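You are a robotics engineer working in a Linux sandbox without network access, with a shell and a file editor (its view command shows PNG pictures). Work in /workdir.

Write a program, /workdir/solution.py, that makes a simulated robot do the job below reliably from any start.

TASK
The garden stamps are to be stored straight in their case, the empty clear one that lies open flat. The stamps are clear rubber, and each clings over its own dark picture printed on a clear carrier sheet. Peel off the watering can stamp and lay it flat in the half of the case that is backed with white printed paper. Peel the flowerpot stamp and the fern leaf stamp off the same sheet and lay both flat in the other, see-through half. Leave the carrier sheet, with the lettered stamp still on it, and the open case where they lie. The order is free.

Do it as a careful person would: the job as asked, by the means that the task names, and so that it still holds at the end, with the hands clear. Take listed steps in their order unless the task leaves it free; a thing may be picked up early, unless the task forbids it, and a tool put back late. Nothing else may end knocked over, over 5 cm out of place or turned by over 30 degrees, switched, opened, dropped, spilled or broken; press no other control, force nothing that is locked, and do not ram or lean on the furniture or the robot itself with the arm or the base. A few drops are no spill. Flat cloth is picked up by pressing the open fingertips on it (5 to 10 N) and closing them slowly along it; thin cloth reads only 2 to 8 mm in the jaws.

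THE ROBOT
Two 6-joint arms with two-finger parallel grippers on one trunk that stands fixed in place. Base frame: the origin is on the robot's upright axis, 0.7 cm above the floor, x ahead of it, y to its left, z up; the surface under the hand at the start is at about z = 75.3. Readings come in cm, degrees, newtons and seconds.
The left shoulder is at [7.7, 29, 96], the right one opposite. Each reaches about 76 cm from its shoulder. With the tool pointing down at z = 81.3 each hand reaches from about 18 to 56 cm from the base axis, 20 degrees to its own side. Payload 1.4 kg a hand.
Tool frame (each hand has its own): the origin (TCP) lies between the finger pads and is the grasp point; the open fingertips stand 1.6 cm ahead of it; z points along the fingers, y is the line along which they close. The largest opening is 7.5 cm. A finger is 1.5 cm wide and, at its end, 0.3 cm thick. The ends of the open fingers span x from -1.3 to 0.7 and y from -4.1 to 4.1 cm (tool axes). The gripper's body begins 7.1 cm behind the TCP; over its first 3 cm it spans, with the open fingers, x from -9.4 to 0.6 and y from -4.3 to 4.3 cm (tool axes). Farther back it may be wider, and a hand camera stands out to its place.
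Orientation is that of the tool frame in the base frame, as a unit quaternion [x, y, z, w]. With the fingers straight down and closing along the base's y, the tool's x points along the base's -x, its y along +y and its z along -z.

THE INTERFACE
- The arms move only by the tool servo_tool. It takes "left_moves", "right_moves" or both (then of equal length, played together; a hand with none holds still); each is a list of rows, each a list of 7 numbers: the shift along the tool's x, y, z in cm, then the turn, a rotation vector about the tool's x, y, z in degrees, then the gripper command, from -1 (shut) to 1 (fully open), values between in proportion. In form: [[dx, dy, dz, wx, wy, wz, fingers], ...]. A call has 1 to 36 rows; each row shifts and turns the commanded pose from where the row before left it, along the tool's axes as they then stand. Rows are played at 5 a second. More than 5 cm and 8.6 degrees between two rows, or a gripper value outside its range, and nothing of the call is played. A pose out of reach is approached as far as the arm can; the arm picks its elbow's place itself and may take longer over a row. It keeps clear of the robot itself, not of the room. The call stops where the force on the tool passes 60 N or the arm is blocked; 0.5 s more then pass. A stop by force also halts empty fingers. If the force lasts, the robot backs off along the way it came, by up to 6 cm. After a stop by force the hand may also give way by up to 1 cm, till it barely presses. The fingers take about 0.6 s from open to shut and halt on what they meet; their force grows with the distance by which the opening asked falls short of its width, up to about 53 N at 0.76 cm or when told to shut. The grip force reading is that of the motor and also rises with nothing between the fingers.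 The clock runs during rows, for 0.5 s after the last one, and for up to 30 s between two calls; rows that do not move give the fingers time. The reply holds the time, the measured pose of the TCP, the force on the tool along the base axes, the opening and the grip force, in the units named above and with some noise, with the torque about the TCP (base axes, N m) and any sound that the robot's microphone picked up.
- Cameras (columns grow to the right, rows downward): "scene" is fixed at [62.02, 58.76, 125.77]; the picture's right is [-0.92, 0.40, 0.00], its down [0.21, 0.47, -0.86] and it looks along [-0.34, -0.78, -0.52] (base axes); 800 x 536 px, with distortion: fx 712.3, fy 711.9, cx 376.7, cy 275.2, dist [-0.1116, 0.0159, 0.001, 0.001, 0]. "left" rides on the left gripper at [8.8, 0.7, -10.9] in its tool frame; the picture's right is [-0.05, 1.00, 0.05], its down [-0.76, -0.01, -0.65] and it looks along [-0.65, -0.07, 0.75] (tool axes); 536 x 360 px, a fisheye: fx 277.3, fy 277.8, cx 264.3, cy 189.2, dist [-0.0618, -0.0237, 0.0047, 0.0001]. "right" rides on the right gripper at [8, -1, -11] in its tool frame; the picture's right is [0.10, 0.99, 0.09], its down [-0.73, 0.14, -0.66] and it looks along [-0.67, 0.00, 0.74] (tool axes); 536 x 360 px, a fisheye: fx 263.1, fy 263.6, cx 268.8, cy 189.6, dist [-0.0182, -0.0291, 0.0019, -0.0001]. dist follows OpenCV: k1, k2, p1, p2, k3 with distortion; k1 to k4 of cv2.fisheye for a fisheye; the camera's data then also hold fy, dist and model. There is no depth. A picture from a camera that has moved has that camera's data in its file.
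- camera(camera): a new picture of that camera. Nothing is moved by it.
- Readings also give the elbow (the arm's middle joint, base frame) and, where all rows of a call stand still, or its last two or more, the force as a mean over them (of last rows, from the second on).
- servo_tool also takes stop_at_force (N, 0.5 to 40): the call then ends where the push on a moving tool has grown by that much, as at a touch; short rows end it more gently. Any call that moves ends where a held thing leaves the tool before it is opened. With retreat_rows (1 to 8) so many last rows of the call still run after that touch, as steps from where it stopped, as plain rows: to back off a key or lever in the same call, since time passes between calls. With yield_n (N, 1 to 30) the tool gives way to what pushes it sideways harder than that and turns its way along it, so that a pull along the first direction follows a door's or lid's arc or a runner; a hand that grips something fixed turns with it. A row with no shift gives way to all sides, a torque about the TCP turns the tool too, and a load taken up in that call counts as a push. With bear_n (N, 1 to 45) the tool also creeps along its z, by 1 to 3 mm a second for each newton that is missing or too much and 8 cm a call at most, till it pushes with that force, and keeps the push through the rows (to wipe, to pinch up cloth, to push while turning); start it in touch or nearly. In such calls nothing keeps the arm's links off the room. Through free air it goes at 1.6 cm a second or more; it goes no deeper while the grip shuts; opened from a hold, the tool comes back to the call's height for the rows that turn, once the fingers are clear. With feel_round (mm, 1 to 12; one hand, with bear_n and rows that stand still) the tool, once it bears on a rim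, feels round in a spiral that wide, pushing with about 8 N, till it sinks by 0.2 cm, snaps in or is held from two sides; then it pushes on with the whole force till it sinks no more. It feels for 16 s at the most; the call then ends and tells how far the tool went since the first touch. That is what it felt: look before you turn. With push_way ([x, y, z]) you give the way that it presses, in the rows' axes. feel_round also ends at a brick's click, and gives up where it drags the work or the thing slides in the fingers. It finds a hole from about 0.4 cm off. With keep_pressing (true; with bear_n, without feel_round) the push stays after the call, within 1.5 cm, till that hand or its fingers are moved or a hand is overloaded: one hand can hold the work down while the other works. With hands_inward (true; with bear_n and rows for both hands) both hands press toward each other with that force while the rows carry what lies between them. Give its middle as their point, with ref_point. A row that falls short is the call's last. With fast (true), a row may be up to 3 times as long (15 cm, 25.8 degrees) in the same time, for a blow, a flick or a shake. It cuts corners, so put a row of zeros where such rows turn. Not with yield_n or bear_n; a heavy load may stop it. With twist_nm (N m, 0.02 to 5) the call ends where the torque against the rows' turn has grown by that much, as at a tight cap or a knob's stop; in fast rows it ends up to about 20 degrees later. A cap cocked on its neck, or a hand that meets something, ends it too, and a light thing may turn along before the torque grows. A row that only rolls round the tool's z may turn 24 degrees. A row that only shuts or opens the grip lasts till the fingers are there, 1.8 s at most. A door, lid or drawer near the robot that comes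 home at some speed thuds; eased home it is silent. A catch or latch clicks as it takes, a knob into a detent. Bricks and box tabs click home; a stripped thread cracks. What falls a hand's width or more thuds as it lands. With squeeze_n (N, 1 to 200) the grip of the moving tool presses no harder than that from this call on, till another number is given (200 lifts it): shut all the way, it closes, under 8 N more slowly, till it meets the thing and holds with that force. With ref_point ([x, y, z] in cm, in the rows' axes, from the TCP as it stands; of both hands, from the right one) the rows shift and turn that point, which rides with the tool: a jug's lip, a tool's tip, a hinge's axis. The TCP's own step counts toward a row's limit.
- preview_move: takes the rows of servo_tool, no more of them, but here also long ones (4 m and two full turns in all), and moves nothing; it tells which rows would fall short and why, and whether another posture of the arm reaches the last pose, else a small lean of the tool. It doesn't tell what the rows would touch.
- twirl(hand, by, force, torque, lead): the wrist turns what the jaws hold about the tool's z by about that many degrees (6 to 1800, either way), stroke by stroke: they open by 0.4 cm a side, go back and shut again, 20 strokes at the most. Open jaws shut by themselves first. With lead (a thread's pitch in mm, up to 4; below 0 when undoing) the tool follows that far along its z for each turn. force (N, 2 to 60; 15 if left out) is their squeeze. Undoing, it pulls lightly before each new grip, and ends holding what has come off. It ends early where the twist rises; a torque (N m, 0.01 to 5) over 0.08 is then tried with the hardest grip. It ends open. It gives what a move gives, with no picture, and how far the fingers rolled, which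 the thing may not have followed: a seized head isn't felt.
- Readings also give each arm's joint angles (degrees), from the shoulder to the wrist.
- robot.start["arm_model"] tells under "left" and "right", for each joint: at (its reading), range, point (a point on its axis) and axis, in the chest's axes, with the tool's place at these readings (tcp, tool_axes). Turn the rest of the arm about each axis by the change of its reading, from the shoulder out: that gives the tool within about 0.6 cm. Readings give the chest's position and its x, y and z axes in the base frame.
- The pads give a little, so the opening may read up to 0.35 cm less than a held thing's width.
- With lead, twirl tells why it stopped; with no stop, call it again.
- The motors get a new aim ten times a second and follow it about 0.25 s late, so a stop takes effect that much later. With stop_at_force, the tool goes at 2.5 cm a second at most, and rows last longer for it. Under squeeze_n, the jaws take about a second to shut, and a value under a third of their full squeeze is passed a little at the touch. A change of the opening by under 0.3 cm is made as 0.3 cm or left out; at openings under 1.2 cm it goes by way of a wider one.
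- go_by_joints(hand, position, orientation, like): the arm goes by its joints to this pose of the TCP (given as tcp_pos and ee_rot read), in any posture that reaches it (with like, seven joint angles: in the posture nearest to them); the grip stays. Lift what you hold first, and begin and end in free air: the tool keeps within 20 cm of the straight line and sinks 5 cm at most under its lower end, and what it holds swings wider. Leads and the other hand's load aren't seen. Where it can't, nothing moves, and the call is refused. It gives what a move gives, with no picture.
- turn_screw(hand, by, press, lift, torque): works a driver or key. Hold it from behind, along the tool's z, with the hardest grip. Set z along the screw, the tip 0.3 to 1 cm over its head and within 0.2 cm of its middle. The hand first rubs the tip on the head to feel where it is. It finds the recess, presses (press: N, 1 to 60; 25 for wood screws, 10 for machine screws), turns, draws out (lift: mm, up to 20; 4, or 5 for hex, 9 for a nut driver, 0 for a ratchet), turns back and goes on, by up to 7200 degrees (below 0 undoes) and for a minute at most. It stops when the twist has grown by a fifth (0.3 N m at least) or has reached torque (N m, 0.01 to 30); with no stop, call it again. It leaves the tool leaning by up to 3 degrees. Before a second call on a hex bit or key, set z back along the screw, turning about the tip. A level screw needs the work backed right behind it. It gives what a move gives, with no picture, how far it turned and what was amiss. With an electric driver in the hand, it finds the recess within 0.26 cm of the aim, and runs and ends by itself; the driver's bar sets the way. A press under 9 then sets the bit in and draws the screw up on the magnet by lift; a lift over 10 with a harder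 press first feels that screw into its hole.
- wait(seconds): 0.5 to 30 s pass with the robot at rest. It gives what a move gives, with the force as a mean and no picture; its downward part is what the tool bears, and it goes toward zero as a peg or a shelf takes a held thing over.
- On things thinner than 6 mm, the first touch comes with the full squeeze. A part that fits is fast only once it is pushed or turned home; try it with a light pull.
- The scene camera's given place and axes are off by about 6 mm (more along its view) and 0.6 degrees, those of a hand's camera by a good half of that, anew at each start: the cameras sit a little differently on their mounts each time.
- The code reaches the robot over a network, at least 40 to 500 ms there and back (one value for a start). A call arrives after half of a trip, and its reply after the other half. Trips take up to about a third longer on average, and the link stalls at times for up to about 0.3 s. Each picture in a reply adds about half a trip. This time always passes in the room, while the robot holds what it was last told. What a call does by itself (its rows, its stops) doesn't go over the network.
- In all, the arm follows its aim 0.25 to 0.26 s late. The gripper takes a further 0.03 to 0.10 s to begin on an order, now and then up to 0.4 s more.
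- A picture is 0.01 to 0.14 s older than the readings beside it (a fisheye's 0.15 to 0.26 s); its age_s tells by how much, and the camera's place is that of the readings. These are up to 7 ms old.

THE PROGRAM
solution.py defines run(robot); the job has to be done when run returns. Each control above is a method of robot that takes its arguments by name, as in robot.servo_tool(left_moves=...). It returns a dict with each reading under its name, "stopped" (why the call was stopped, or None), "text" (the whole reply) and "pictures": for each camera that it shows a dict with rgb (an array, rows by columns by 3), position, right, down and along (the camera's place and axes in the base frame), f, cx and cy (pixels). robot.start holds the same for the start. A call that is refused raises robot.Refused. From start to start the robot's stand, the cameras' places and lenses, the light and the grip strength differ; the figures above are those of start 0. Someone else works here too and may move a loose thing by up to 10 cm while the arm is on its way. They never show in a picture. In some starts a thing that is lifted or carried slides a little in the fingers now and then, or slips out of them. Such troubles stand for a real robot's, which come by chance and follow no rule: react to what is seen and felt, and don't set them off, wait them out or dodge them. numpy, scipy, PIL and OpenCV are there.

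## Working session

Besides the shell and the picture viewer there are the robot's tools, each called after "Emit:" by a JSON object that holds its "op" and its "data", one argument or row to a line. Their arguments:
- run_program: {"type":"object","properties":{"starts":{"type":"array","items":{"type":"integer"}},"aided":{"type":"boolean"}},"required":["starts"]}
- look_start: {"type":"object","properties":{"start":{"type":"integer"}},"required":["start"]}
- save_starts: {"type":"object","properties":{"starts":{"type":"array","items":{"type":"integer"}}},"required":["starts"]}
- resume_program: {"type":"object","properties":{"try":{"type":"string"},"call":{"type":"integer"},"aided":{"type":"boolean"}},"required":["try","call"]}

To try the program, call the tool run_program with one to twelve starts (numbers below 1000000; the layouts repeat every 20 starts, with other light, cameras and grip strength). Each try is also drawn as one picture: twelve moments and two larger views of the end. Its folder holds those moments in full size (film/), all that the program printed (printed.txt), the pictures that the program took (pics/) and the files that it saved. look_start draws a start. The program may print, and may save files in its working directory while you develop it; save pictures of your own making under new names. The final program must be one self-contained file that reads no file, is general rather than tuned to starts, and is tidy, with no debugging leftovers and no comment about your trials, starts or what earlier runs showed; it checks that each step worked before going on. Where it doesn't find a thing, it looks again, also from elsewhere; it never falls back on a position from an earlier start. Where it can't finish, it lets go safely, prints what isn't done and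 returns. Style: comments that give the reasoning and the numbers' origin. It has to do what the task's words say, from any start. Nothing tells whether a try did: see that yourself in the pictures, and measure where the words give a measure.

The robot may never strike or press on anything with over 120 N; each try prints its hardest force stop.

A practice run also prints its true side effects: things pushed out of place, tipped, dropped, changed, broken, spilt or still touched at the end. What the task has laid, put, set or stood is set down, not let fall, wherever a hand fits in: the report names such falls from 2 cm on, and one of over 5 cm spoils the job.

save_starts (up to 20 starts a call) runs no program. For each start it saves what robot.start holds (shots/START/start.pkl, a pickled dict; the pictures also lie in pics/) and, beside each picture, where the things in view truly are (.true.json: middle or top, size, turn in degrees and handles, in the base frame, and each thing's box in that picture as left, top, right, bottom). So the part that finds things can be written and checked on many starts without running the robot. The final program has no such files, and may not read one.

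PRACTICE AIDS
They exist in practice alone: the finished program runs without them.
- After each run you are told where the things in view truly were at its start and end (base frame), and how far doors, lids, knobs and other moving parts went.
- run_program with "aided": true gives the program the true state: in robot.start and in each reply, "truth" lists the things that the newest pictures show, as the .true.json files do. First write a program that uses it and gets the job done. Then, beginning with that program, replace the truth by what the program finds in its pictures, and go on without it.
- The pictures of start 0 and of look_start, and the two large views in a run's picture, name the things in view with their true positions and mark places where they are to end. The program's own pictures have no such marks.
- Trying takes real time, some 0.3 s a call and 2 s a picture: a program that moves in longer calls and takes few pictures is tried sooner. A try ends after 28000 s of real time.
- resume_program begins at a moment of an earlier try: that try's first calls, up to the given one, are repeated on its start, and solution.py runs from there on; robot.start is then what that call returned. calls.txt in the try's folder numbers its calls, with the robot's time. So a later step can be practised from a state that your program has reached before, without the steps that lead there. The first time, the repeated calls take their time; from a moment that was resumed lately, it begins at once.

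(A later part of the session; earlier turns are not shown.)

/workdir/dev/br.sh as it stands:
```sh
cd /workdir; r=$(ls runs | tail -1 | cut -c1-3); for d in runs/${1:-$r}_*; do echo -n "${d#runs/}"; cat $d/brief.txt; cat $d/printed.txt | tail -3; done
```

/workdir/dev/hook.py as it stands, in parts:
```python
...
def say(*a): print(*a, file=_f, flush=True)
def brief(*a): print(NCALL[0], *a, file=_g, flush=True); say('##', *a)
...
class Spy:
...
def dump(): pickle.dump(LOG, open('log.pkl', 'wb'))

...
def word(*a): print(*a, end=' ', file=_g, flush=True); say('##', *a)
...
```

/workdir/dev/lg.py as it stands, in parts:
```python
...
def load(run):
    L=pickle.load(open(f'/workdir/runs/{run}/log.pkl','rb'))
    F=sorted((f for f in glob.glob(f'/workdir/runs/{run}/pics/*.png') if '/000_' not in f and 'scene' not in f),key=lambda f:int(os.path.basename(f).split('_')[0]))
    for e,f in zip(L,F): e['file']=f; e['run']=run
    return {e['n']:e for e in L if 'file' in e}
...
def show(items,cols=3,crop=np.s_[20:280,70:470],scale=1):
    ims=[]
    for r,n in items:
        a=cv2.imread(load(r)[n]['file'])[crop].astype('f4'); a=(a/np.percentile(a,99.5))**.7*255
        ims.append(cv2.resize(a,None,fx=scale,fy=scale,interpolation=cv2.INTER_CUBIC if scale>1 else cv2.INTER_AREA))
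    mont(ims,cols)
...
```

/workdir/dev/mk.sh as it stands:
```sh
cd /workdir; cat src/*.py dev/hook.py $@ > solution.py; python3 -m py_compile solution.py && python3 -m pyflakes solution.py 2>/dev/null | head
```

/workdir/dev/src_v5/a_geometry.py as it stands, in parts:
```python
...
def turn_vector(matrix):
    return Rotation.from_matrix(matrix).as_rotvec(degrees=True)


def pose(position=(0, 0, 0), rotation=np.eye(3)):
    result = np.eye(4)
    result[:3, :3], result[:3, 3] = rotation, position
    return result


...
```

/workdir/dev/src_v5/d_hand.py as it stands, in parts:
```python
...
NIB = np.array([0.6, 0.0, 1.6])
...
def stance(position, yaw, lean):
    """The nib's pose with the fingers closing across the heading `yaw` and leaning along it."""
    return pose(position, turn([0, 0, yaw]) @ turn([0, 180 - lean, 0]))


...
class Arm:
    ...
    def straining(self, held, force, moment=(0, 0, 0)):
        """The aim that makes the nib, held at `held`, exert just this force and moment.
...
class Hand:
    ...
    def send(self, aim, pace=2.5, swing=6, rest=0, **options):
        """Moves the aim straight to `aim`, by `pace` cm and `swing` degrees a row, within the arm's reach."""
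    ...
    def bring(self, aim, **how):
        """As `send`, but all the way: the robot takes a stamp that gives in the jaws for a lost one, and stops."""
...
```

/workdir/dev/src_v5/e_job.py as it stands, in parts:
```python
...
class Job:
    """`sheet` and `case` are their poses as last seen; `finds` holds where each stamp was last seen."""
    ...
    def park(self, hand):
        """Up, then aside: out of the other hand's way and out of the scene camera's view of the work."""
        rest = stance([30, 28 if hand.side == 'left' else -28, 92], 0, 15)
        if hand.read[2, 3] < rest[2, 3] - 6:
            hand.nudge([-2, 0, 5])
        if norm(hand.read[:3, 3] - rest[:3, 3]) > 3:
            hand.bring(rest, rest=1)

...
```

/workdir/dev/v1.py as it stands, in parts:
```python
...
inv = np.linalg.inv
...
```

```bash
cd /workdir && grep -v "^FIT\|truth\|^CASE" runs/034_start105/say.txt | awk '$1>=88 && $1<=136' | cut -c1-170; echo; grep -v "^FIT\|truth\|^CASE" runs/034_start108/say.txt | awk '$1>=99 && $1<=150' | cut -c1-170
```

```text
88 r hover 41.30,-9.87,83.73 a-5.3,13.8,2.1 e-0.3,0.2,3.2 F-4,-1,0 w4.18,0 
91 r touch_down 41.32,-10.08,83.19 a-5.4,14.5,1.7 e-0.1,0.2,3.3 F-3,-3,1 w4.18,0 
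93 r touch_down 41.27,-10.05,82.62 a-4.9,14.4,0.9 e0.0,0.1,3.3 F-4,-2,1 w4.18,0 
95 r touch_down 41.27,-9.88,82.22 a-4.7,14.5,0.9 e0.2,0.2,3.5 F-1,-2,1 w4.18,0 
97 r touch_down 41.10,-9.88,81.67 a-4.8,14.6,0.6 e0.2,0.3,3.6 F-4,-3,1 w4.18,0 
99 r touch_down 40.93,-9.96,80.99 a-4.8,14.1,0.1 e0.2,0.3,3.5 F-1,-2,1 w4.18,0 
101 r touch_down 41.12,-9.85,80.54 a-4.7,14.3,0.2 e0.4,0.4,3.7 F-0,0,2 w4.18,0 
103 r touch_down 41.03,-9.91,79.96 a-4.8,14.3,0.2 e0.4,0.4,3.7 F0,-1,2 w4.18,0 
105 r touch_down 40.96,-9.94,79.35 a-4.8,14.1,-0.1 e0.4,0.4,3.7 F1,0,1 w4.18,0 
107 r touch_down 40.89,-9.90,78.79 a-4.9,14.3,0.0 e0.3,0.4,3.7 F1,0,2 w4.18,0 
109 r touch_down 40.79,-9.94,78.09 a-4.9,14.1,0.0 e0.2,0.5,3.6 F-2,-2,2 w4.18,0 
111 r touch_down 40.88,-9.93,77.52 a-4.9,14.0,0.0 e0.3,0.5,3.6 F-0,-0,2 w4.18,0 
113 r touch_down 40.79,-9.97,77.03 a-4.9,13.8,-0.1 e0.2,0.5,3.5 F-1,-1,1 w4.18,0 
115 r touch_down 40.96,-9.91,76.74 a-5.0,13.9,-0.0 e0.3,0.6,3.7 F-1,0,2 w4.18,0 
117 r touch_down 40.94,-9.94,76.35 a-5.0,13.8,-0.0 e0.4,0.6,3.7 F-0,-0,2 w4.18,0 
119 r touch_down 40.91,-9.95,76.09 a-5.0,13.8,-0.0 e0.3,0.6,3.8 F-0,-0,3 w4.18,0 
121 r touch_down 40.91,-9.96,76.06 a-5.0,13.8,-0.0 e0.3,0.6,4.2 F-1,-0,5 w4.18,0 
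123 r stand_on 39.85,-10.37,77.06 a-5.1,11.8,-0.6 e0.1,0.2,2.4 F3,2,-1 w4.18,0 
124 r pinch 39.76,-10.37,77.05 a-5.1,11.4,-0.5 e0.0,0.2,2.4 F0,0,-2 w3.77,0 
125 r pinch 39.73,-10.37,77.05 a-5.1,11.4,-0.6 e-0.0,0.2,2.4 F0,1,-1 w3.47,0 
126 r pinch 39.67,-10.37,77.05 a-5.0,11.3,-0.6 e-0.1,0.2,2.4 F1,-0,-1 w3.2,0 
127 r pinch 39.66,-10.39,77.07 a-5.1,11.3,-0.6 e-0.1,0.2,2.4 F0,-0,-1 w2.89,0 
128 r pinch 39.66,-10.37,77.17 a-5.0,11.1,-0.6 e-0.1,0.2,2.5 F1,0,-0 w2.48,0 
129 r pinch 39.69,-10.34,77.16 a-4.9,11.3,-0.4 e-0.0,0.3,2.5 F3,1,-1 w2.18,0 
130 r lift_off 39.51,-10.26,79.35 a-5.0,10.8,0.2 e-0.2,0.1,2.2 F-0,1,-2 w2.18,0 
131 r lift_off 39.52,-10.21,79.78 a-5.0,10.8,0.3 e-0.2,0.1,2.2 F1,0,-1 w2.18,0 
132 r lift 39.53,-10.25,82.40 a-5.0,10.8,0.2 e-0.2,0.1,2.2 F1,0,-1 w2.18,0 
134 r touch_down 39.79,-10.15,82.35 a-4.9,11.7,0.5 e0.1,0.2,2.8 F4,2,1 w2.18,0 
135 r touch_down 39.75,-10.18,81.94 a-4.9,11.9,0.6 e0.2,0.2,3.0 F2,2,-0 w2.18,0 
136 r touch_down 39.77,-10.13,81.73 a-5.0,12.1,0.8 e0.4,0.3,3.4 F0,1,2 w2.18,0 

99 l hover 42.66,-4.30,85.11 a3.4,15.3,-1.2 e-0.0,0.0,5.0 F-7,6,0 w4.17,0 
101 l hover 42.13,-4.48,84.83 a3.5,15.0,-0.2 e0.2,0.4,4.4 F3,-2,1 w4.17,0 
104 l touch_down 41.78,-4.95,84.53 a3.3,14.9,-0.4 e0.2,0.3,4.7 F-1,2,0 w4.17,0 
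106 l touch_down 41.71,-4.92,84.30 a3.3,14.8,-0.1 e0.1,0.4,5.1 F-5,4,-1 w4.17,0 
108 l touch_down 41.78,-5.11,83.87 a3.2,14.4,-0.5 e0.2,0.3,5.2 F-2,3,0 w4.17,0 
110 l touch_down 41.85,-5.23,83.36 a3.1,14.4,-0.4 e0.4,0.1,5.3 F1,-0,2 w4.17,0 
112 l touch_down 41.70,-5.06,82.40 a3.1,14.2,-0.1 e0.4,0.2,4.9 F1,0,2 w4.17,0 
114 l touch_down 41.65,-5.01,81.74 a3.1,14.0,-0.1 e0.4,0.2,4.9 F-1,1,2 w4.17,0 
116 l touch_down 41.62,-5.05,81.28 a3.0,14.2,-0.2 e0.3,0.2,5.0 F0,-0,1 w4.17,0 
118 l touch_down 41.52,-4.96,80.73 a3.0,13.6,0.3 e0.2,0.4,5.1 F-3,4,2 w4.17,0 
120 l touch_down 41.63,-5.05,80.12 a3.0,13.7,0.2 e0.3,0.4,5.1 F-3,2,1 w4.17,0 
122 l touch_down 41.66,-5.23,79.30 a2.9,13.6,-0.2 e0.4,0.2,4.9 F-1,2,1 w4.17,0 
124 l touch_down 41.68,-5.31,78.90 a2.8,13.9,-0.5 e0.4,0.1,5.0 F-4,5,1 w4.17,0 
126 l touch_down 41.76,-5.21,78.42 a3.1,14.0,-0.6 e0.6,0.1,5.2 F5,-4,0 w4.17,0 
128 l touch_down 41.64,-5.25,77.83 a2.9,13.9,-0.7 e0.6,-0.0,5.2 F3,-3,1 w4.17,0 
130 l touch_down 41.53,-5.16,77.14 a2.9,13.9,-0.6 e0.5,-0.0,5.1 F0,0,2 w4.17,0 
132 l touch_down 41.53,-5.10,76.52 a3.0,13.5,0.0 e0.5,0.1,4.9 F3,-2,1 w4.17,0 
134 l touch_down 41.67,-5.17,76.31 a3.0,13.8,-0.2 e0.7,0.0,5.1 F2,-1,2 w4.17,0 
136 l touch_down 41.68,-5.18,76.04 a3.0,13.9,-0.3 e0.7,0.0,5.2 F1,1,1 w4.17,0 
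138 l touch_down 41.63,-5.17,75.92 a3.0,13.8,-0.2 e0.6,0.0,5.5 F1,-0,3 w4.17,0 
140 l touch_down 41.63,-5.20,75.89 a3.0,13.8,-0.2 e0.6,0.0,5.8 F-0,0,3 w4.2,0 
142 l stand_on 40.57,-3.76,77.19 a3.2,12.1,2.5 e0.0,0.3,3.5 F1,-1,-2 w4.17,0 
143 l pinch 40.61,-3.78,77.29 a3.1,12.2,2.4 e0.1,0.3,3.6 F2,-2,-2 w3.78,0 
144 l pinch 40.55,-3.76,77.47 a3.2,12.0,2.4 e0.0,0.3,3.7 F2,-0,-1 w3.47,0 
145 l pinch 40.57,-3.74,77.47 a3.2,12.0,2.4 e0.0,0.3,3.7 F1,-1,-1 w3.19,0 
146 l pinch 40.57,-3.74,77.47 a3.2,12.0,2.4 e0.0,0.3,3.7 F2,-2,-1 w2.88,0 
147 l pinch 40.57,-3.73,77.47 a3.2,12.0,2.4 e0.0,0.3,3.7 F2,-2,-1 w2.49,0 
148 l pinch 40.57,-3.78,77.46 a3.2,12.1,2.4 e0.0,0.3,3.7 F3,-4,-1 w2.18,0 
149 l lift_off 40.48,-3.47,80.73 a3.5,12.2,2.6 e-0.1,0.3,3.3 F-2,1,-2 w2.18,0 
150 l lift_off 40.49,-3.39,81.11 a3.6,12.2,2.4 e-0.1,0.4,3.2 F-0,0,-3 w2.18,0 
```

```bash
cd /workdir && grep -v "^FIT\|truth\|^CASE" runs/034_start105/say.txt | awk '$1>=40 && $1<=88' | grep -v touch_down | cut -c1-250; echo; grep -v "^FIT\|truth\|^CASE" runs/034_start108/say.txt | awk '$1>=40 && $1<=99' | grep -v touch_down| cut -c1-250; grep -n "" runs/034_start105/calls.txt | sed -n 84,90p | cut -c1-400
```

```text
40 r work_loose 43.27,0.57,76.10 a-4.5,14.2,-0.6 e1.1,0.8,2.0 F-4,-3,5 w3.33,31 
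41 r work_loose 43.35,0.73,76.22 a-4.2,20.9,0.1 e0.0,0.0,0.0 F1,0,-1 w2.35,3  stopped in row 5 (right hand): the held thing left the tool; the commanded pose is now the measured one
42 r lift_off 43.35,0.73,76.22 a-4.2,20.9,0.1 e0.0,0.0,0.0 F-0,1,0 w2.35,3 
43 r lift_off 43.21,0.62,76.25 a-4.2,20.7,-0.1 e-0.1,-0.1,-0.4 F0,0,-1 w2.35,3 
44 r lift_off 43.14,0.60,76.27 a-4.3,20.6,-0.2 e-0.2,-0.1,-0.7 F-0,-1,-2 w2.35,3 
45 r lift_off 42.90,0.41,76.36 a-4.3,20.0,-0.8 e-0.4,-0.3,-1.1 F-4,-4,-1 w2.35,3 
46 r lift_off 42.90,0.33,76.66 a-4.3,19.9,-0.8 e-0.5,-0.4,-1.2 F0,1,-2 w2.35,3 
47 r lift_off 42.89,0.34,77.11 a-4.3,19.9,-0.9 e-0.5,-0.4,-1.1 F1,0,-3 w2.35,3 
48 r lift 42.98,0.41,78.12 a-4.3,20.0,-0.8 e-0.4,-0.3,-1.1 F0,0,-3 w2.35,3 
50 r lay_down 27.14,3.48,78.72 a-5.4,19.0,-0.5 e-0.2,0.0,-0.5 F3,2,-2 w2.35,3 
52 r lay_down 25.28,3.79,78.18 a-5.7,19.2,-1.0 e-0.1,-0.3,-0.4 F2,3,-1 w2.35,3 
62 r lift_off 25.39,4.27,79.55 a-5.9,20.1,1.4 e-0.0,0.1,1.9 F1,1,-4 w2.35,3 
63 r lift_off 25.32,4.09,79.85 a-6.0,20.0,1.1 e-0.1,-0.1,1.8 F1,-0,-3 w2.35,3 
64 r let_go 25.34,4.08,79.84 a-6.1,20.0,1.1 e-0.1,-0.1,1.8 F0,0,-2 w4.66,0 
65 r let_go 25.34,4.07,84.38 a-6.0,20.0,1.2 e-0.1,-0.1,1.8 F-0,-0,-3 w4.66,0 
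66 r lay_down 25.35,4.09,84.43 a-6.2,20.0,1.2 e-0.0,-0.1,1.9 F1,0,-2 w0.51,0 
83 r lift_off 25.70,4.23,80.29 a-6.0,19.9,1.2 e-0.1,-0.1,2.5 F0,0,-3 w0.51,0 
84 r lift_off 25.72,4.31,80.79 a-6.1,20.0,1.3 e-0.0,-0.0,2.6 F-1,0,-3 w0.51,0 
85 r lay_down 25.65,4.20,85.20 a-6.0,19.9,1.2 e-0.1,-0.1,2.5 F0,1,-3 w0.51,0 
86 r seek_at 25.37,4.18,86.00 a-0.7,5.0,1.7 e0.0,0.1,3.4 F-3,-4,-1 w7.48,0 
87 pot:
88 r hover 41.30,-9.87,83.73 a-5.3,13.8,2.1 e-0.3,0.2,3.2 F-4,-1,0 w4.18,0 

40 l work_loose 42.81,5.92,75.70 a3.8,14.2,-0.3 e1.2,-0.8,1.7 F-6,5,7 w3.33,31 
41 l work_loose 42.89,5.72,75.81 a3.4,19.1,-0.8 e0.0,0.0,0.0 F0,2,-1 w2.44,3  stopped in row 5 (left hand): the held thing left the tool; the commanded pose is now the measured one
42 l lift_off 42.89,5.72,75.81 a3.3,19.2,-0.8 e0.0,0.0,-0.0 F0,1,0 w2.44,3 
43 l lift_off 42.80,5.80,75.79 a3.3,18.9,-0.6 e-0.1,0.1,-0.4 F0,-0,-2 w2.44,2 
44 l lift_off 42.63,5.97,75.86 a3.4,18.6,-0.3 e-0.3,0.2,-0.7 F1,-0,-2 w2.44,2 
45 l lift_off 42.38,6.10,76.15 a3.3,18.1,0.1 e-0.5,0.4,-0.9 F-0,1,-3 w2.44,2 
46 l lift_off 42.42,6.05,76.49 a3.3,18.1,-0.0 e-0.5,0.3,-0.9 F0,1,-2 w2.44,3 
47 l lift 42.44,6.04,77.84 a3.3,18.1,-0.0 e-0.5,0.3,-1.0 F-1,0,-2 w2.44,3 
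49 l lay_down 25.76,9.10,78.62 a-0.3,17.1,0.3 e-0.1,0.2,-0.2 F2,-2,-1 w2.44,2 
51 l park 23.51,9.25,83.36 a-0.2,18.0,0.4 e-0.4,0.3,-0.4 F1,1,-4 w2.44,3 
52 l park 29.91,28.14,91.82 a0.0,16.0,1.5 e-0.1,0.1,-0.2 F-3,0,-2 w2.44,3 
54 l lay_down 25.55,9.23,78.17 a-0.3,17.2,0.3 e-0.4,0.3,-0.0 F-1,4,-0 w2.44,3 
56 l park 23.41,9.13,82.63 a-0.3,17.0,0.7 e-0.5,0.2,-0.6 F2,-0,-4 w2.44,3 
57 l park 29.87,27.93,91.90 a0.1,16.0,1.6 e-0.1,-0.1,-0.1 F-3,-0,-2 w2.44,2 
59 l lay_down 25.62,9.29,78.22 a0.0,17.7,0.3 e-0.3,0.3,-0.0 F-3,5,1 w2.44,3 
61 l park 23.66,9.30,82.64 a-0.1,17.4,0.6 e-0.2,0.3,-0.6 F-0,1,-4 w2.44,3 
62 l park 29.63,28.06,91.60 a0.2,16.0,1.5 e-0.4,0.1,-0.4 F-2,-0,-2 w2.44,3 
64 l lay_down 23.55,9.20,77.20 a0.1,17.5,0.1 e-0.4,0.2,-0.0 F-1,3,1 w2.44,3 
72 l lift_off 23.94,9.19,80.45 a0.6,18.8,-0.4 e-0.0,0.3,3.4 F0,0,-1 w2.44,3 
73 l lift_off 23.92,9.16,80.77 a0.5,18.8,-0.4 e-0.1,0.3,3.4 F-0,1,-2 w2.44,3 
74 l let_go 23.90,9.10,80.86 a0.5,19.0,-0.5 e-0.1,0.2,3.4 F1,-1,-2 w4.76,0 
75 l let_go 23.82,9.05,85.32 a0.4,19.0,-0.5 e-0.2,0.2,3.4 F0,0,-3 w4.76,0 
76 l lay_down 23.80,9.07,85.37 a0.4,18.9,-0.4 e-0.2,0.2,3.5 F0,0,-2 w0.7,0 
94 l lift_off 24.08,9.08,80.84 a0.6,18.6,-0.2 e-0.2,0.3,3.7 F0,-0,-3 w0.7,0 
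95 l lift_off 24.07,9.06,81.27 a0.7,18.7,-0.3 e-0.2,0.2,3.7 F1,1,-3 w0.7,0 
96 l lay_down 24.10,9.05,85.74 a0.6,18.6,-0.3 e-0.2,0.2,3.7 F1,1,-1 w0.7,0 
97 l seek_at 23.76,9.01,85.30 a0.4,5.5,-0.5 e-0.1,0.1,4.1 F-3,2,-1 w7.48,0 
98 pot:
99 l hover 42.66,-4.30,85.11 a3.4,15.3,-1.2 e-0.0,0.0,5.0 F-7,6,0 w4.17,0 
84:84 124.4 s servo_tool
85:85 126.4 s servo_tool
86:86 128.1 s servo_tool
87:87 128.5 s camera
88:88 135.3 s servo_tool
89:89 135.6 s camera
90:90 136.0 s camera
```

```bash
cd /workdir; grep -v "^FIT\|truth\|^CASE" runs/034_start105/say.txt | awk '$1>=52 && $1<=63' | cut -c1-150; echo; grep -v "^FIT\|truth\|^CASE" runs/034_start108/say.txt | awk '($1>=64 && $1<=72)|| ($1>=76 && $1<=94)' | cut -c1-150; sed -n 54,58p runs/034_start105/calls.txt
```

```text
52 r lay_down 25.28,3.79,78.18 a-5.7,19.2,-1.0 e-0.1,-0.3,-0.4 F2,3,-1 w2.35,3 
53 r touch_down 25.35,4.16,77.92 a-6.0,19.7,0.2 e-0.1,-0.1,-0.0 F0,2,1 w2.35,2 
54 r touch_down 25.37,4.20,77.81 a-6.0,19.8,0.5 e-0.0,0.0,0.2 F0,0,0 w2.35,2 
55 r touch_down 25.40,4.20,77.64 a-6.1,19.9,0.6 e0.0,0.1,0.5 F0,0,1 w2.35,3 
56 r touch_down 25.40,4.20,77.64 a-6.1,19.9,0.6 e0.0,0.2,0.9 F0,-0,1 w2.35,3 
57 r touch_down 25.40,4.20,77.64 a-6.1,19.9,0.6 e0.1,0.3,1.3 F1,0,2 w2.35,3 
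58 r touch_down 25.40,4.20,77.64 a-6.1,19.9,0.6 e0.1,0.3,1.7 F0,-1,1 w2.35,3 
59 r touch_down 25.40,4.20,77.64 a-6.1,19.9,0.6 e0.1,0.4,2.1 F0,0,1 w2.35,2 
60 r touch_down 25.40,4.20,77.64 a-6.1,19.9,0.6 e0.1,0.5,2.5 F0,0,0 w2.35,2 
61 r touch_down 25.40,4.20,77.64 a-6.1,19.9,0.6 e0.1,0.6,2.9 F0,0,1 w2.35,2 
62 r lift_off 25.39,4.27,79.55 a-5.9,20.1,1.4 e-0.0,0.1,1.9 F1,1,-4 w2.35,3 
63 r lift_off 25.32,4.09,79.85 a-6.0,20.0,1.1 e-0.1,-0.1,1.8 F1,-0,-3 w2.35,3 

64 l lay_down 23.55,9.20,77.20 a0.1,17.5,0.1 e-0.4,0.2,-0.0 F-1,3,1 w2.44,3 
65 l touch_down 23.98,8.89,77.01 a0.2,18.5,-0.2 e-0.1,0.1,0.4 F1,2,2 w2.44,3 
66 l touch_down 23.98,8.89,77.01 a0.2,18.5,-0.2 e-0.1,0.1,1.0 F0,1,1 w2.44,2 
67 l touch_down 23.98,8.89,77.01 a0.2,18.5,-0.2 e-0.0,0.0,1.6 F0,1,0 w2.44,2 
68 l touch_down 23.98,8.89,77.01 a0.2,18.5,-0.2 e0.0,-0.0,2.2 F0,2,1 w2.44,3 
69 l touch_down 23.98,8.89,77.01 a0.2,18.5,-0.2 e0.1,-0.0,2.8 F-1,1,1 w2.44,3 
70 l touch_down 23.98,8.89,77.01 a0.2,18.5,-0.2 e0.1,-0.1,3.4 F-0,1,1 w2.44,2 
71 l touch_down 23.98,8.89,77.01 a0.2,18.5,-0.2 e0.2,-0.1,4.0 F0,1,1 w2.44,2 
72 l lift_off 23.94,9.19,80.45 a0.6,18.8,-0.4 e-0.0,0.3,3.4 F0,0,-1 w2.44,3 
76 l lay_down 23.80,9.07,85.37 a0.4,18.9,-0.4 e-0.2,0.2,3.5 F0,0,-2 w0.7,0 
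77 l touch_down 24.17,8.86,85.20 a0.4,19.3,-0.7 e-0.1,0.1,3.9 F-1,1,0 w0.7,0 
78 l touch_down 24.45,8.66,84.94 a0.5,19.5,-1.0 e0.1,-0.1,4.2 F0,-0,1 w0.7,0 
79 l touch_down 24.49,8.82,84.35 a0.3,19.0,-0.5 e0.2,-0.1,4.2 F1,-1,3 w0.7,0 
80 l touch_down 24.38,8.82,83.63 a0.0,19.0,-0.3 e0.3,-0.2,4.1 F0,0,3 w0.7,0 
81 l touch_down 24.37,8.85,83.07 a0.1,18.6,-0.1 e0.3,-0.2,4.2 F-1,1,2 w0.7,0 
82 l touch_down 24.25,8.94,82.52 a0.1,18.6,-0.1 e0.2,-0.1,4.2 F0,-0,2 w0.7,0 
83 l touch_down 24.27,8.92,81.85 a0.1,18.3,-0.4 e0.2,-0.1,4.1 F0,-0,2 w0.7,0 
84 l touch_down 24.28,8.93,81.23 a0.2,18.5,-0.3 e0.2,-0.1,4.1 F-1,-0,3 w0.7,0 
85 l touch_down 24.30,8.90,80.66 a0.2,18.5,-0.3 e0.3,-0.1,4.2 F-0,-0,2 w0.7,0 
86 l touch_down 24.25,8.87,80.05 a0.2,18.3,-0.3 e0.2,-0.1,4.1 F0,0,3 w0.7,0 
87 l touch_down 24.28,8.90,79.47 a0.2,18.3,-0.3 e0.2,-0.1,4.2 F0,-0,2 w0.7,0 
88 l touch_down 24.26,8.92,78.70 a0.1,18.2,0.0 e0.2,-0.1,4.0 F-1,1,2 w0.7,0 
89 l touch_down 24.39,8.78,78.32 a0.3,18.3,-0.2 e0.3,-0.2,4.0 F0,-1,2 w0.7,0 
90 l touch_down 24.28,8.87,77.95 a0.4,18.5,-0.3 e0.3,-0.2,4.0 F0,-0,1 w0.7,0 
91 l touch_down 24.32,8.81,77.59 a0.3,18.3,-0.2 e0.3,-0.3,4.1 F0,-0,1 w0.7,0 
92 l touch_down 24.29,8.82,77.15 a0.4,18.3,-0.1 e0.3,-0.3,4.0 F-1,-0,2 w0.7,0 
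93 l touch_down 24.29,8.82,77.15 a0.4,18.3,-0.1 e0.3,-0.3,4.4 F-0,0,3 w0.7,0 
94 l lift_off 24.08,9.08,80.84 a0.6,18.6,-0.2 e-0.2,0.3,3.7 F0,-0,-3 w0.7,0 
54 71.8 s servo_tool
55 73.4 s servo_tool
56 74.9 s servo_tool
57 76.5 s servo_tool
58 78.0 s servo_tool
```

```bash
cd /workdir; cat > dev/x11.py <<'E'
def run(robot):
    robot = Spy(robot); job = Job(robot); Spy.job = job
    for h in job.hands: job.park(h)
    def prev(h, target):
        step = pose(NIB) @ inv(h.aim) @ target @ pose(-NIB)
        return robot.robot.preview_move(**{f'{h.side}_moves': [[*step[:3, 3].tolist(), *turn_vector(step[:3, :3]).tolist(), 1]]})
    D = []
    for h in job.hands:
        h.bring(stance([32, 0, 86], 0, 14), rest=2)
        if h.side == 'left':
            for t in (stance([30, 0, 80], 0, 14), stance([22, 0, 75], 0, 20), stance([24, 4, 76.5], 0, 20)):
                r = prev(h, t); brief({k: v for k, v in r.items() if k != 'pictures'})
        for y in ((-12, 0, 9) if h.side == 'left' else (-18, 4)):
            for lean in (0, 8, 14, 20, 26):
                lo, hi = 14., 34.
                for _ in range(6):
                    m = (lo + hi) / 2; t = prev(h, stance([m, y, 73.5], 0, lean))['text']; say(h.side, y, lean, m, t[:200])
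                    if 'meet' in t or 'short by' in t: lo = m
                    else: hi = m
                word(f'{h.side[0]} y{y} lean{lean}: {hi:.1f} |')
            word('\n')
        for k in range(14):
            g = np.random.RandomState(k)
            r = h.send(stance([40 + 8 * g.uniform(-1, 1), 5 * g.uniform(-1, 1), 85 + 2 * g.uniform(-1, 1)], 0, 20), rest=2)
            D.append(dict(side=h.side, aim=h.aim, read=h.read, est=h.arm.straining(h.read, -np.array(r[h.side + '_force']), -100 * np.array(r[h.side + '_moment']))))
        job.park(h)
    pickle.dump(D, open('d.pkl', 'wb'))
E
sh dev/mk.sh dev/x11.py
```

```text
(no output)
```

Emit:
{"op": "run_program", "data": {
  "starts": [5],
  "aided": true
}}

```text
start 5: the program ran to its end; ended at 107 s after 187 calls; force stops 0; side effects: none; picture: runs/035_start5/film.png
truly, at the start (base frame, cm): watering can stamp middle [44.5, 0.4, 76.2], turned -5.0 degrees; garden stamp case cover tray top [27.0, 3.9, 76.1], turned -95.0 degrees; flowerpot stamp middle [41.6, -10.2, 76.2], turned -5.0 degrees; garden stamp case base tray top [25.6, -10.9, 76.1], turned -95.0 degrees; fern stamp middle [45.9, -9.2, 76.2], turned -5.0 degrees; garden stamp case middle [25.6, -11.0, 76.2], turned -95.0 degrees; watering can stamp sheet middle [44.3, -4.6, 76.0], turned -5.0 degrees; thank-you stamp middle [44.3, -4.0, 76.2], turned -5.0 degrees; garden stamp case spine middle [26.3, -3.4, 75.9], turned to 90.0 degrees (shut 0.0, open 90.0); garden stamp case sleeve middle [27.0, 4.1, 75.9], turned to -0.0 degrees (shut 0.0, open 5.0); garden stamp case lid middle [27.1, 4.5, 76.1], turned to 90.0 degrees (shut 0.0, open 90.0); tea stamp case spine middle [59.6, -32.2, 77.2], turned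 to -0.0 degrees (shut 0.0, open 90.0); desk mat middle [61.5, -6.2, 75.9], turned -95.0 degrees; cardstock sheet middle [53.5, 35.2, 75.9], its own corners [[44.9, 42.1, 75.9], [44.1, 29.4, 75.9], [62.2, 28.3, 75.9], [62.9, 41.0, 75.9]], 100% lying open; tea stamp case sleeve middle [59.0, -38.8, 77.9], turned to -0.0 degrees (shut 0.0, open 5.0); tea stamp case lid middle [58.9, -39.3, 77.7], turned to -0.0 degrees (shut 0.0, open 90.0)
truly, at the end (base frame, cm): watering can stamp middle [44.5, 0.4, 76.2], turned -5.0 degrees; garden stamp case cover tray top [27.0, 3.9, 76.1], turned -95.0 degrees; flowerpot stamp middle [41.6, -10.2, 76.2], turned -5.0 degrees; garden stamp case base tray top [25.6, -10.9, 76.1], turned -95.0 degrees; fern stamp middle [45.9, -9.2, 76.2], turned -5.0 degrees; garden stamp case middle [25.6, -11.0, 76.2], turned -95.0 degrees; cardstock sheet middle [51.6, 19.8, 75.9], its own corners [[43.6, 27.4, 75.9], [41.7, 14.8, 75.9], [59.6, 12.2, 75.9], [61.5, 24.8, 75.9]], 100% lying open; garden stamp case lid middle [27.1, 4.5, 76.1], turned to 90.0 degrees (shut 0.0, open 90.0); cardstock sheet middle [53.5, 35.2, 75.9], its own corners [[44.9, 42.1, 75.9], [44.1, 29.4, 75.9], [62.2, 28.3, 75.9], [62.9, 41.0, 75.9]], 100% lying open; garden stamp case sleeve middle [27.0, 4.1, 75.9], turned to -0.0 degrees (shut 0.0, open 5.0); garden stamp case spine middle [26.3, -3.4, 75.9], turned to 90.0 degrees (shut 0.0, open 90.0); watering can stamp sheet middle [44.3, -4.6, 76.0], turned -5.0 degrees; thank-you stamp middle [44.3, -4.0, 76.2], turned -5.0 degrees; tea stamp case spine middle [59.6, -32.2, 77.2], turned to -0.0 degrees (shut 0.0, open 90.0); tea stamp case sleeve middle [59.0, -38.8, 77.9], turned to -0.0 degrees (shut 0.0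, open 5.0); tea stamp case lid middle [58.9, -39.3, 77.7], turned to -0.0 degrees (shut 0.0, open 90.0)
truly, parts that move: garden stamp case spine turns from 0 (shut) to 90 (open) degrees: 90 at the start, 90 to 90 on the way, 90 at the end; garden stamp case sleeve turns from 0 (shut) to 5 (open) degrees: -0 at the start, -0 to -0 on the way, -0 at the end; garden stamp case lid turns from 0 (shut) to 90 (open) degrees: 90 at the start, 90 to 90 on the way, 90 at the end; tea stamp case spine turns from 0 (shut) to 90 (open) degrees: -0 at the start, -0 to -0 on the way, -0 at the end; tea stamp case sleeve turns from 0 (shut) to 5 (open) degrees: -0 at the start, -0 to -0 on the way, -0 at the end; tea stamp case lid turns from 0 (shut) to 90 (open) degrees: -0 at the start, -0 to -0 on the way, -0 at the end; butterfly stamp case spine turns from 0 (shut) to 90 (open) degrees: 0 at the start, 0 to 0 on the way, 0 at the end
```

```bash
cd /workdir && sh dev/br.sh | cut -c1-700; python3 - <<'E'
import pickle,glob,numpy as np
np.set_printoptions(precision=2,suppress=True)
D=pickle.load(open(sorted(glob.glob('/workdir/runs/*/d.pkl'))[-1],'rb'))
a=np.array([(d['read']-d['aim'])[:3,3] for d in D]); b=np.array([(d['est']-d['aim'])[:3,3] for d in D])
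for v in (a,b): print(v.mean(0),v.std(0),abs(v).max(0))
E
```

```text
035_start53 {'stopped': None, 'text': 'every row is in reach', 'every row is in reach': '', 'truth': [{'name': 'watering can stamp', 'centre': [44.5, 0.4, 76.2], 'size': [6.3, 3.6, 0.3], 'yaw': -5.0, 'tilt': 0, 'foot_top_z': [76.1, 76.3]}, {'name': 'garden stamp case cover tray', 'top': [27.0, 3.9, 76.1], 'size': [12.4, 18.2], 'yaw': -95.0}, {'name': 'flowerpot stamp', 'centre': [41.6, -10.2, 76.2], 'size': [3.1, 3.0, 0.3], 'yaw': -5.0, 'tilt': 0, 'foot_top_z': [76.1, 76.3]}, {'name': 'garden stamp case base tray', 'top': [25.6, -10.9, 76.1], 'size': [12.4, 18.2], 'yaw': -95.0}, {'name': 'fern stamp', 'centre': [45.9, -9.2, 76.2], 'size': [2.2, 5.6, 0.3], 'yaw': -5.0, 'tilt': 0, 'foot_top_z'
3 {'stopped': None, 'text': "left hand would fall short: row 1 (row 1: the arm would meet the robot's body; short by 3.0 cm and 1.0 degrees; no clear posture reaches the last pose from here; it does with the tool turned by [0.0, 15.0, 0.0] degrees about the base axes)", 'left hand would fall short': "row 1 (row 1: the arm would meet the robot's body; short by 3.0 cm and 1.0 degrees; no clear posture reaches the last pose from here; it does with the tool turned by [0.0, 15.0, 0.0] degrees about the base axes)", 'truth': [{'name': 'watering can stamp', 'centre': [44.5, 0.4, 76.2], 'size': [6.3, 3.6, 0.3], 'yaw': -5.0, 'tilt': 0, 'foot_top_z': [76.1, 76.3]}, {'name': 'garden stamp case cover tr
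3 {'stopped': None, 'text': "left hand would fall short: row 1 (row 1: the arm would meet the robot's body; short by 1.2 cm and 1.0 degrees; no clear posture reaches the last pose from here; it does with the tool turned by [-10.0, 11.0, -4.0] degrees about the base axes)", 'left hand would fall short': "row 1 (row 1: the arm would meet the robot's body; short by 1.2 cm and 1.0 degrees; no clear posture reaches the last pose from here; it does with the tool turned by [-10.0, 11.0, -4.0] degrees about the base axes)", 'truth': [{'name': 'watering can stamp', 'centre': [44.5, 0.4, 76.2], 'size': [6.3, 3.6, 0.3], 'yaw': -5.0, 'tilt': 0, 'foot_top_z': [76.1, 76.3]}, {'name': 'garden stamp case co
l y-12 lean0: 24.9 | l y-12 lean8: 27.8 | l y-12 lean14: 29.3 | l y-12 lean20: 30.2 | l y-12 lean26: 31.2 | 
 l y0 lean0: 24.9 | l y0 lean8: 27.4 | l y0 lean14: 29.0 | l y0 lean20: 30.2 | l y0 lean26: 31.2 | 
 l y9 lean0: 24.6 | l y9 lean8: 27.8 | l y9 lean14: 29.3 | l y9 lean20: 30.2 | l y9 lean26: 31.2 | 
 r y-18 lean0: 24.9 | r y-18 lean8: 27.8 | r y-18 lean14: 29.3 | r y-18 lean20: 30.2 | r y-18 lean26: 31.2 | 
 r y4 lean0: 24.6 | r y4 lean8: 27.4 | r y4 lean14: 29.0 | r y4 lean20: 30.2 | r y4 lean26: 31.2 | 
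 
[ 0.03  0.01 -0.06] [0.11 0.13 0.4 ] [0.42 0.35 0.71]
[1.11 0.18 1.13] [3.59 3.59 2.27] [7.22 5.38 5.3 ]
```

```bash
cd /workdir
cat > dev/t36.py <<'E'
exec(open('/workdir/dev/lg.py').read())
show([('034_start108',50),('034_start108',55),('034_start105',51),('034_start108',98)],cols=2,crop=np.s_[:,:],scale=1)
E
python3 dev/t36.py; grep -h "^CASE" runs/034_*/say.txt | awk '{print $2}' | sort -n | tr '\n' ' '
```

```text
0.33 0.34 0.42 0.51 0.56 0.59 0.6 0.6 0.6 0.6 0.61 0.61 0.62 0.62 0.62 0.63 0.65 0.65 0.65 0.65 0.66 0.66 0.66 0.66 0.67 0.67 0.67 0.68 0.68 0.68 0.68 0.68 0.69 0.69 0.69 0.69 0.69 0.7 0.7 0.7 0.7 0.71 0.71 0.72 0.72 0.73 0.73 0.73 0.73 0.73 0.73 0.73 0.73 0.73 0.73 0.73 0.74 0.75 0.75 0.75 0.75 0.76 0.76 0.77 0.77 0.77 0.77 0.78 0.78 0.78 0.79 0.79 0.8 0.8 0.81 0.81 0.82 0.83 0.83 0.84 0.84 0.85 0.85 0.85 0.85 0.85 0.86 0.87 
```

View /workdir/dev/m.png

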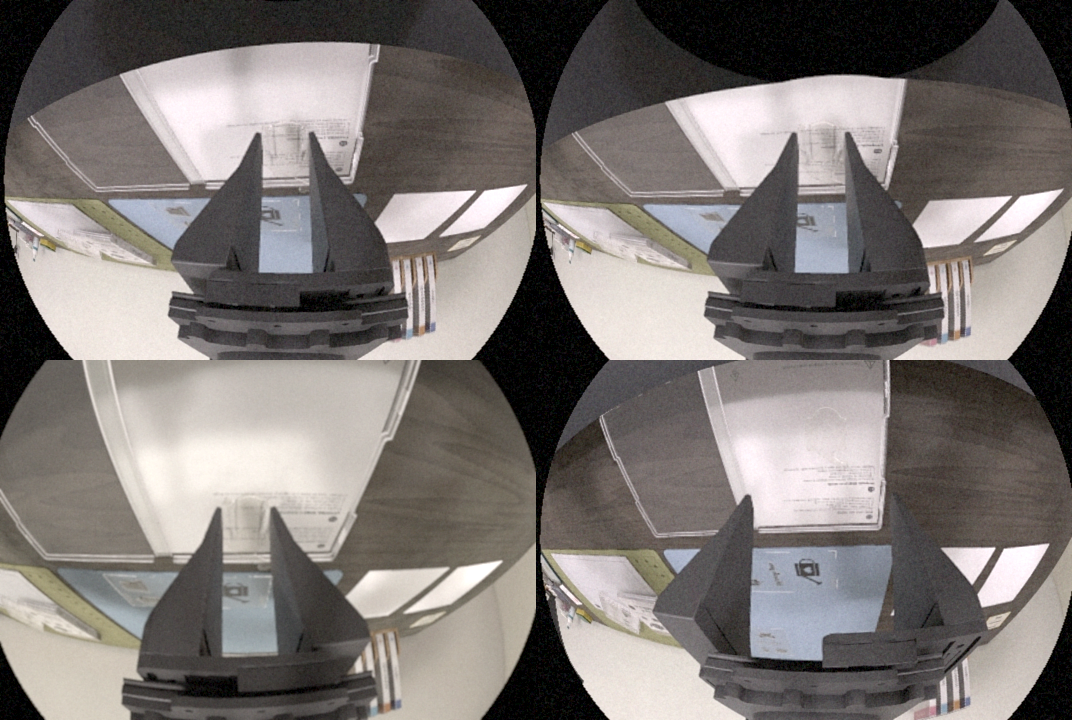

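```bash
cd /workdir && cat > dev/t37.py <<'E'
import glob,re,collections,sys,numpy as np
R=collections.defaultdict(list)
for f in glob.glob(f'runs/{sys.argv[1]}_*/say.txt'):
    who=st=None
    for l in open(f):
        w=l.split()
        if len(w)==2 and w[1] in('can:','pot:','fern:'): st=w[1]
        elif len(w)>4 and w[1] in 'lr': who=w[2]; lean=float(w[4].split(',')[1])
        elif w and w[0]=='CASE' and who in('lay_down','seek_at'): R[st,who].append((float(w[1]),round(lean),np.hypot(*map(float,re.findall(r'-?\d+\.\d*',l[l.index('['):])))))
for k,v in sorted(R.items()):
    v=sorted(v); print(k,len(v),'med',v[len(v)//2][0],'low',[a[:2] for a in v[:6]],'corr med/max',np.round([np.median([a[2] for a in v]),np.percentile([a[2] for a in v],90)],1))
E
python3 dev/t37.py '03[14]'; grep -h "lay_down" runs/034_*/say.txt | grep -v "w0\." | awk '{print $5,$8}' | tr '\n' ' ' | cut -c1-1400
```

```text
('can:', 'lay_down') 18 med 0.66 low [(0.33, 18), (0.34, 17), (0.42, 17), (0.6, 19), (0.6, 25), (0.62, 22)] corr med/max [0.8 3. ]
('can:', 'seek_at') 19 med 0.77 low [(0.62, 10), (0.71, 3), (0.73, 3), (0.73, 4), (0.73, 5), (0.74, 4)] corr med/max [0.4 1.6]
('fern:', 'lay_down') 15 med 0.6 low [(0.56, 13), (0.58, 25), (0.58, 25), (0.58, 25), (0.59, 25), (0.59, 25)] corr med/max [0.6 0.8]
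('fern:', 'seek_at') 15 med 0.68 low [(0.6, 4), (0.65, 10), (0.65, 11), (0.66, 6), (0.67, 4), (0.67, 4)] corr med/max [0.3 0.7]
('pot:', 'lay_down') 21 med 0.68 low [(0.51, 18), (0.62, 13), (0.64, 25), (0.65, 14), (0.65, 18), (0.67, 13)] corr med/max [0.9 1.8]
('pot:', 'seek_at') 28 med 0.75 low [(0.69, 4), (0.69, 6), (0.71, 4), (0.71, 4), (0.72, 3), (0.72, 4)] corr med/max [0.4 0.7]
a2.8,16.6,0.6 w2.26,3 a2.7,16.8,0.7 w2.26,3 a3.1,17.8,-1.0 w2.14,2 a-3.0,18.1,-0.4 w2.14,2 a-0.3,25.1,-0.9 w3.39,1 a-3.2,25.3,-0.6 w3.39,1 a-5.1,18.5,0.0 w2.54,3 a-5.1,18.2,0.2 w2.54,3 a-5.6,18.4,0.7 w2.05,2 a-5.3,18.6,0.4 w2.05,3 a-2.1,16.3,-0.9 w3.32,1 a-7.7,16.4,-0.8 w3.32,1 a4.8,24.9,0.8 w2.41,3 a4.6,24.7,0.6 w2.41,3 a5.1,24.9,-1.1 w2.16,2 a2.3,24.5,-0.8 w2.16,3 a5.2,24.7,-1.4 w3.28,0 a2.3,24.6,-0.9 w3.28,0 a-6.0,19.2,-0.7 w2.43,2 a-3.6,19.7,-0.8 w2.43,3 a-2.5,13.3,0.0 w2.15,3 a-2.8,13.4,-0.1 w2.15,2 a-0.1,11.5,-0.1 w3.44,1 a-2.9,11.5,-0.2 w3.44,1 a5.8,24.6,0.6 w2.42,2 a5.9,24.7,0.3 w2.42,3 a6.3,25.4,-0.4 w2.04,3 a6.1,25.7,-0.1 w2.04,2 a6.0,24.3,-1.0 w3.28,1 a6.0,24.5,-0.7 w3.28,1 a-5.4,19.0,-0.5 w2.35,3 a-5.7,19.2,-1.0 w2.35,3 a-5.4,18.4,0.1 w2.04,3 a-5.8,17.9,-0.2 w2.04,4 a1.3,24.8,-0.9 w2.42,3 a1.0,24.5,-0.5 w2.42,3 a1.1,14.4,-0.3 w2.08,4 a0.9,14.0,-0.3 w2.08,4 a0.8,24.9,-0.9 w3.44,1 a-2.1,24.9,-1.0 w3.44,1 a0.3,17.8,-0.6 w2.46,2 a2.6,17.6,-0.6 w2.46,3 a3.0,12.6,-0.2 w2.16,4 a3.0,12.6,-0.3 w2.16,4 a3.0,11.9,-0.4 w3.26,1 a3.2,11.9,-0.3 w3.26,1 a-0.3,17.1,0.3 w2.44,2 a-0.3,17.2,0.3 w2.44,3 a0.0,17.7,0.3 w2.44,3 a0.1,17.5,0.1 w2.44,3 a2.9,12.6,0.4 w2.07,2 a2.8,12.4,0.7 w2.07,2 a2.8,12.9,0.1 w3.33,1 a2.7,13.0,0.5 w3.33,0 a4.9,13.3,0.4 w2.44,3 a2.6,13.8,0.5 w2.44,2 a1.9,24.6,0.9 w2.14,3 a1.5,24.9,0.8 w2.14,3 a2.0,25.4,0.3 w3.3,0 a2.0,25.8,0.7 w3.3,1 
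```

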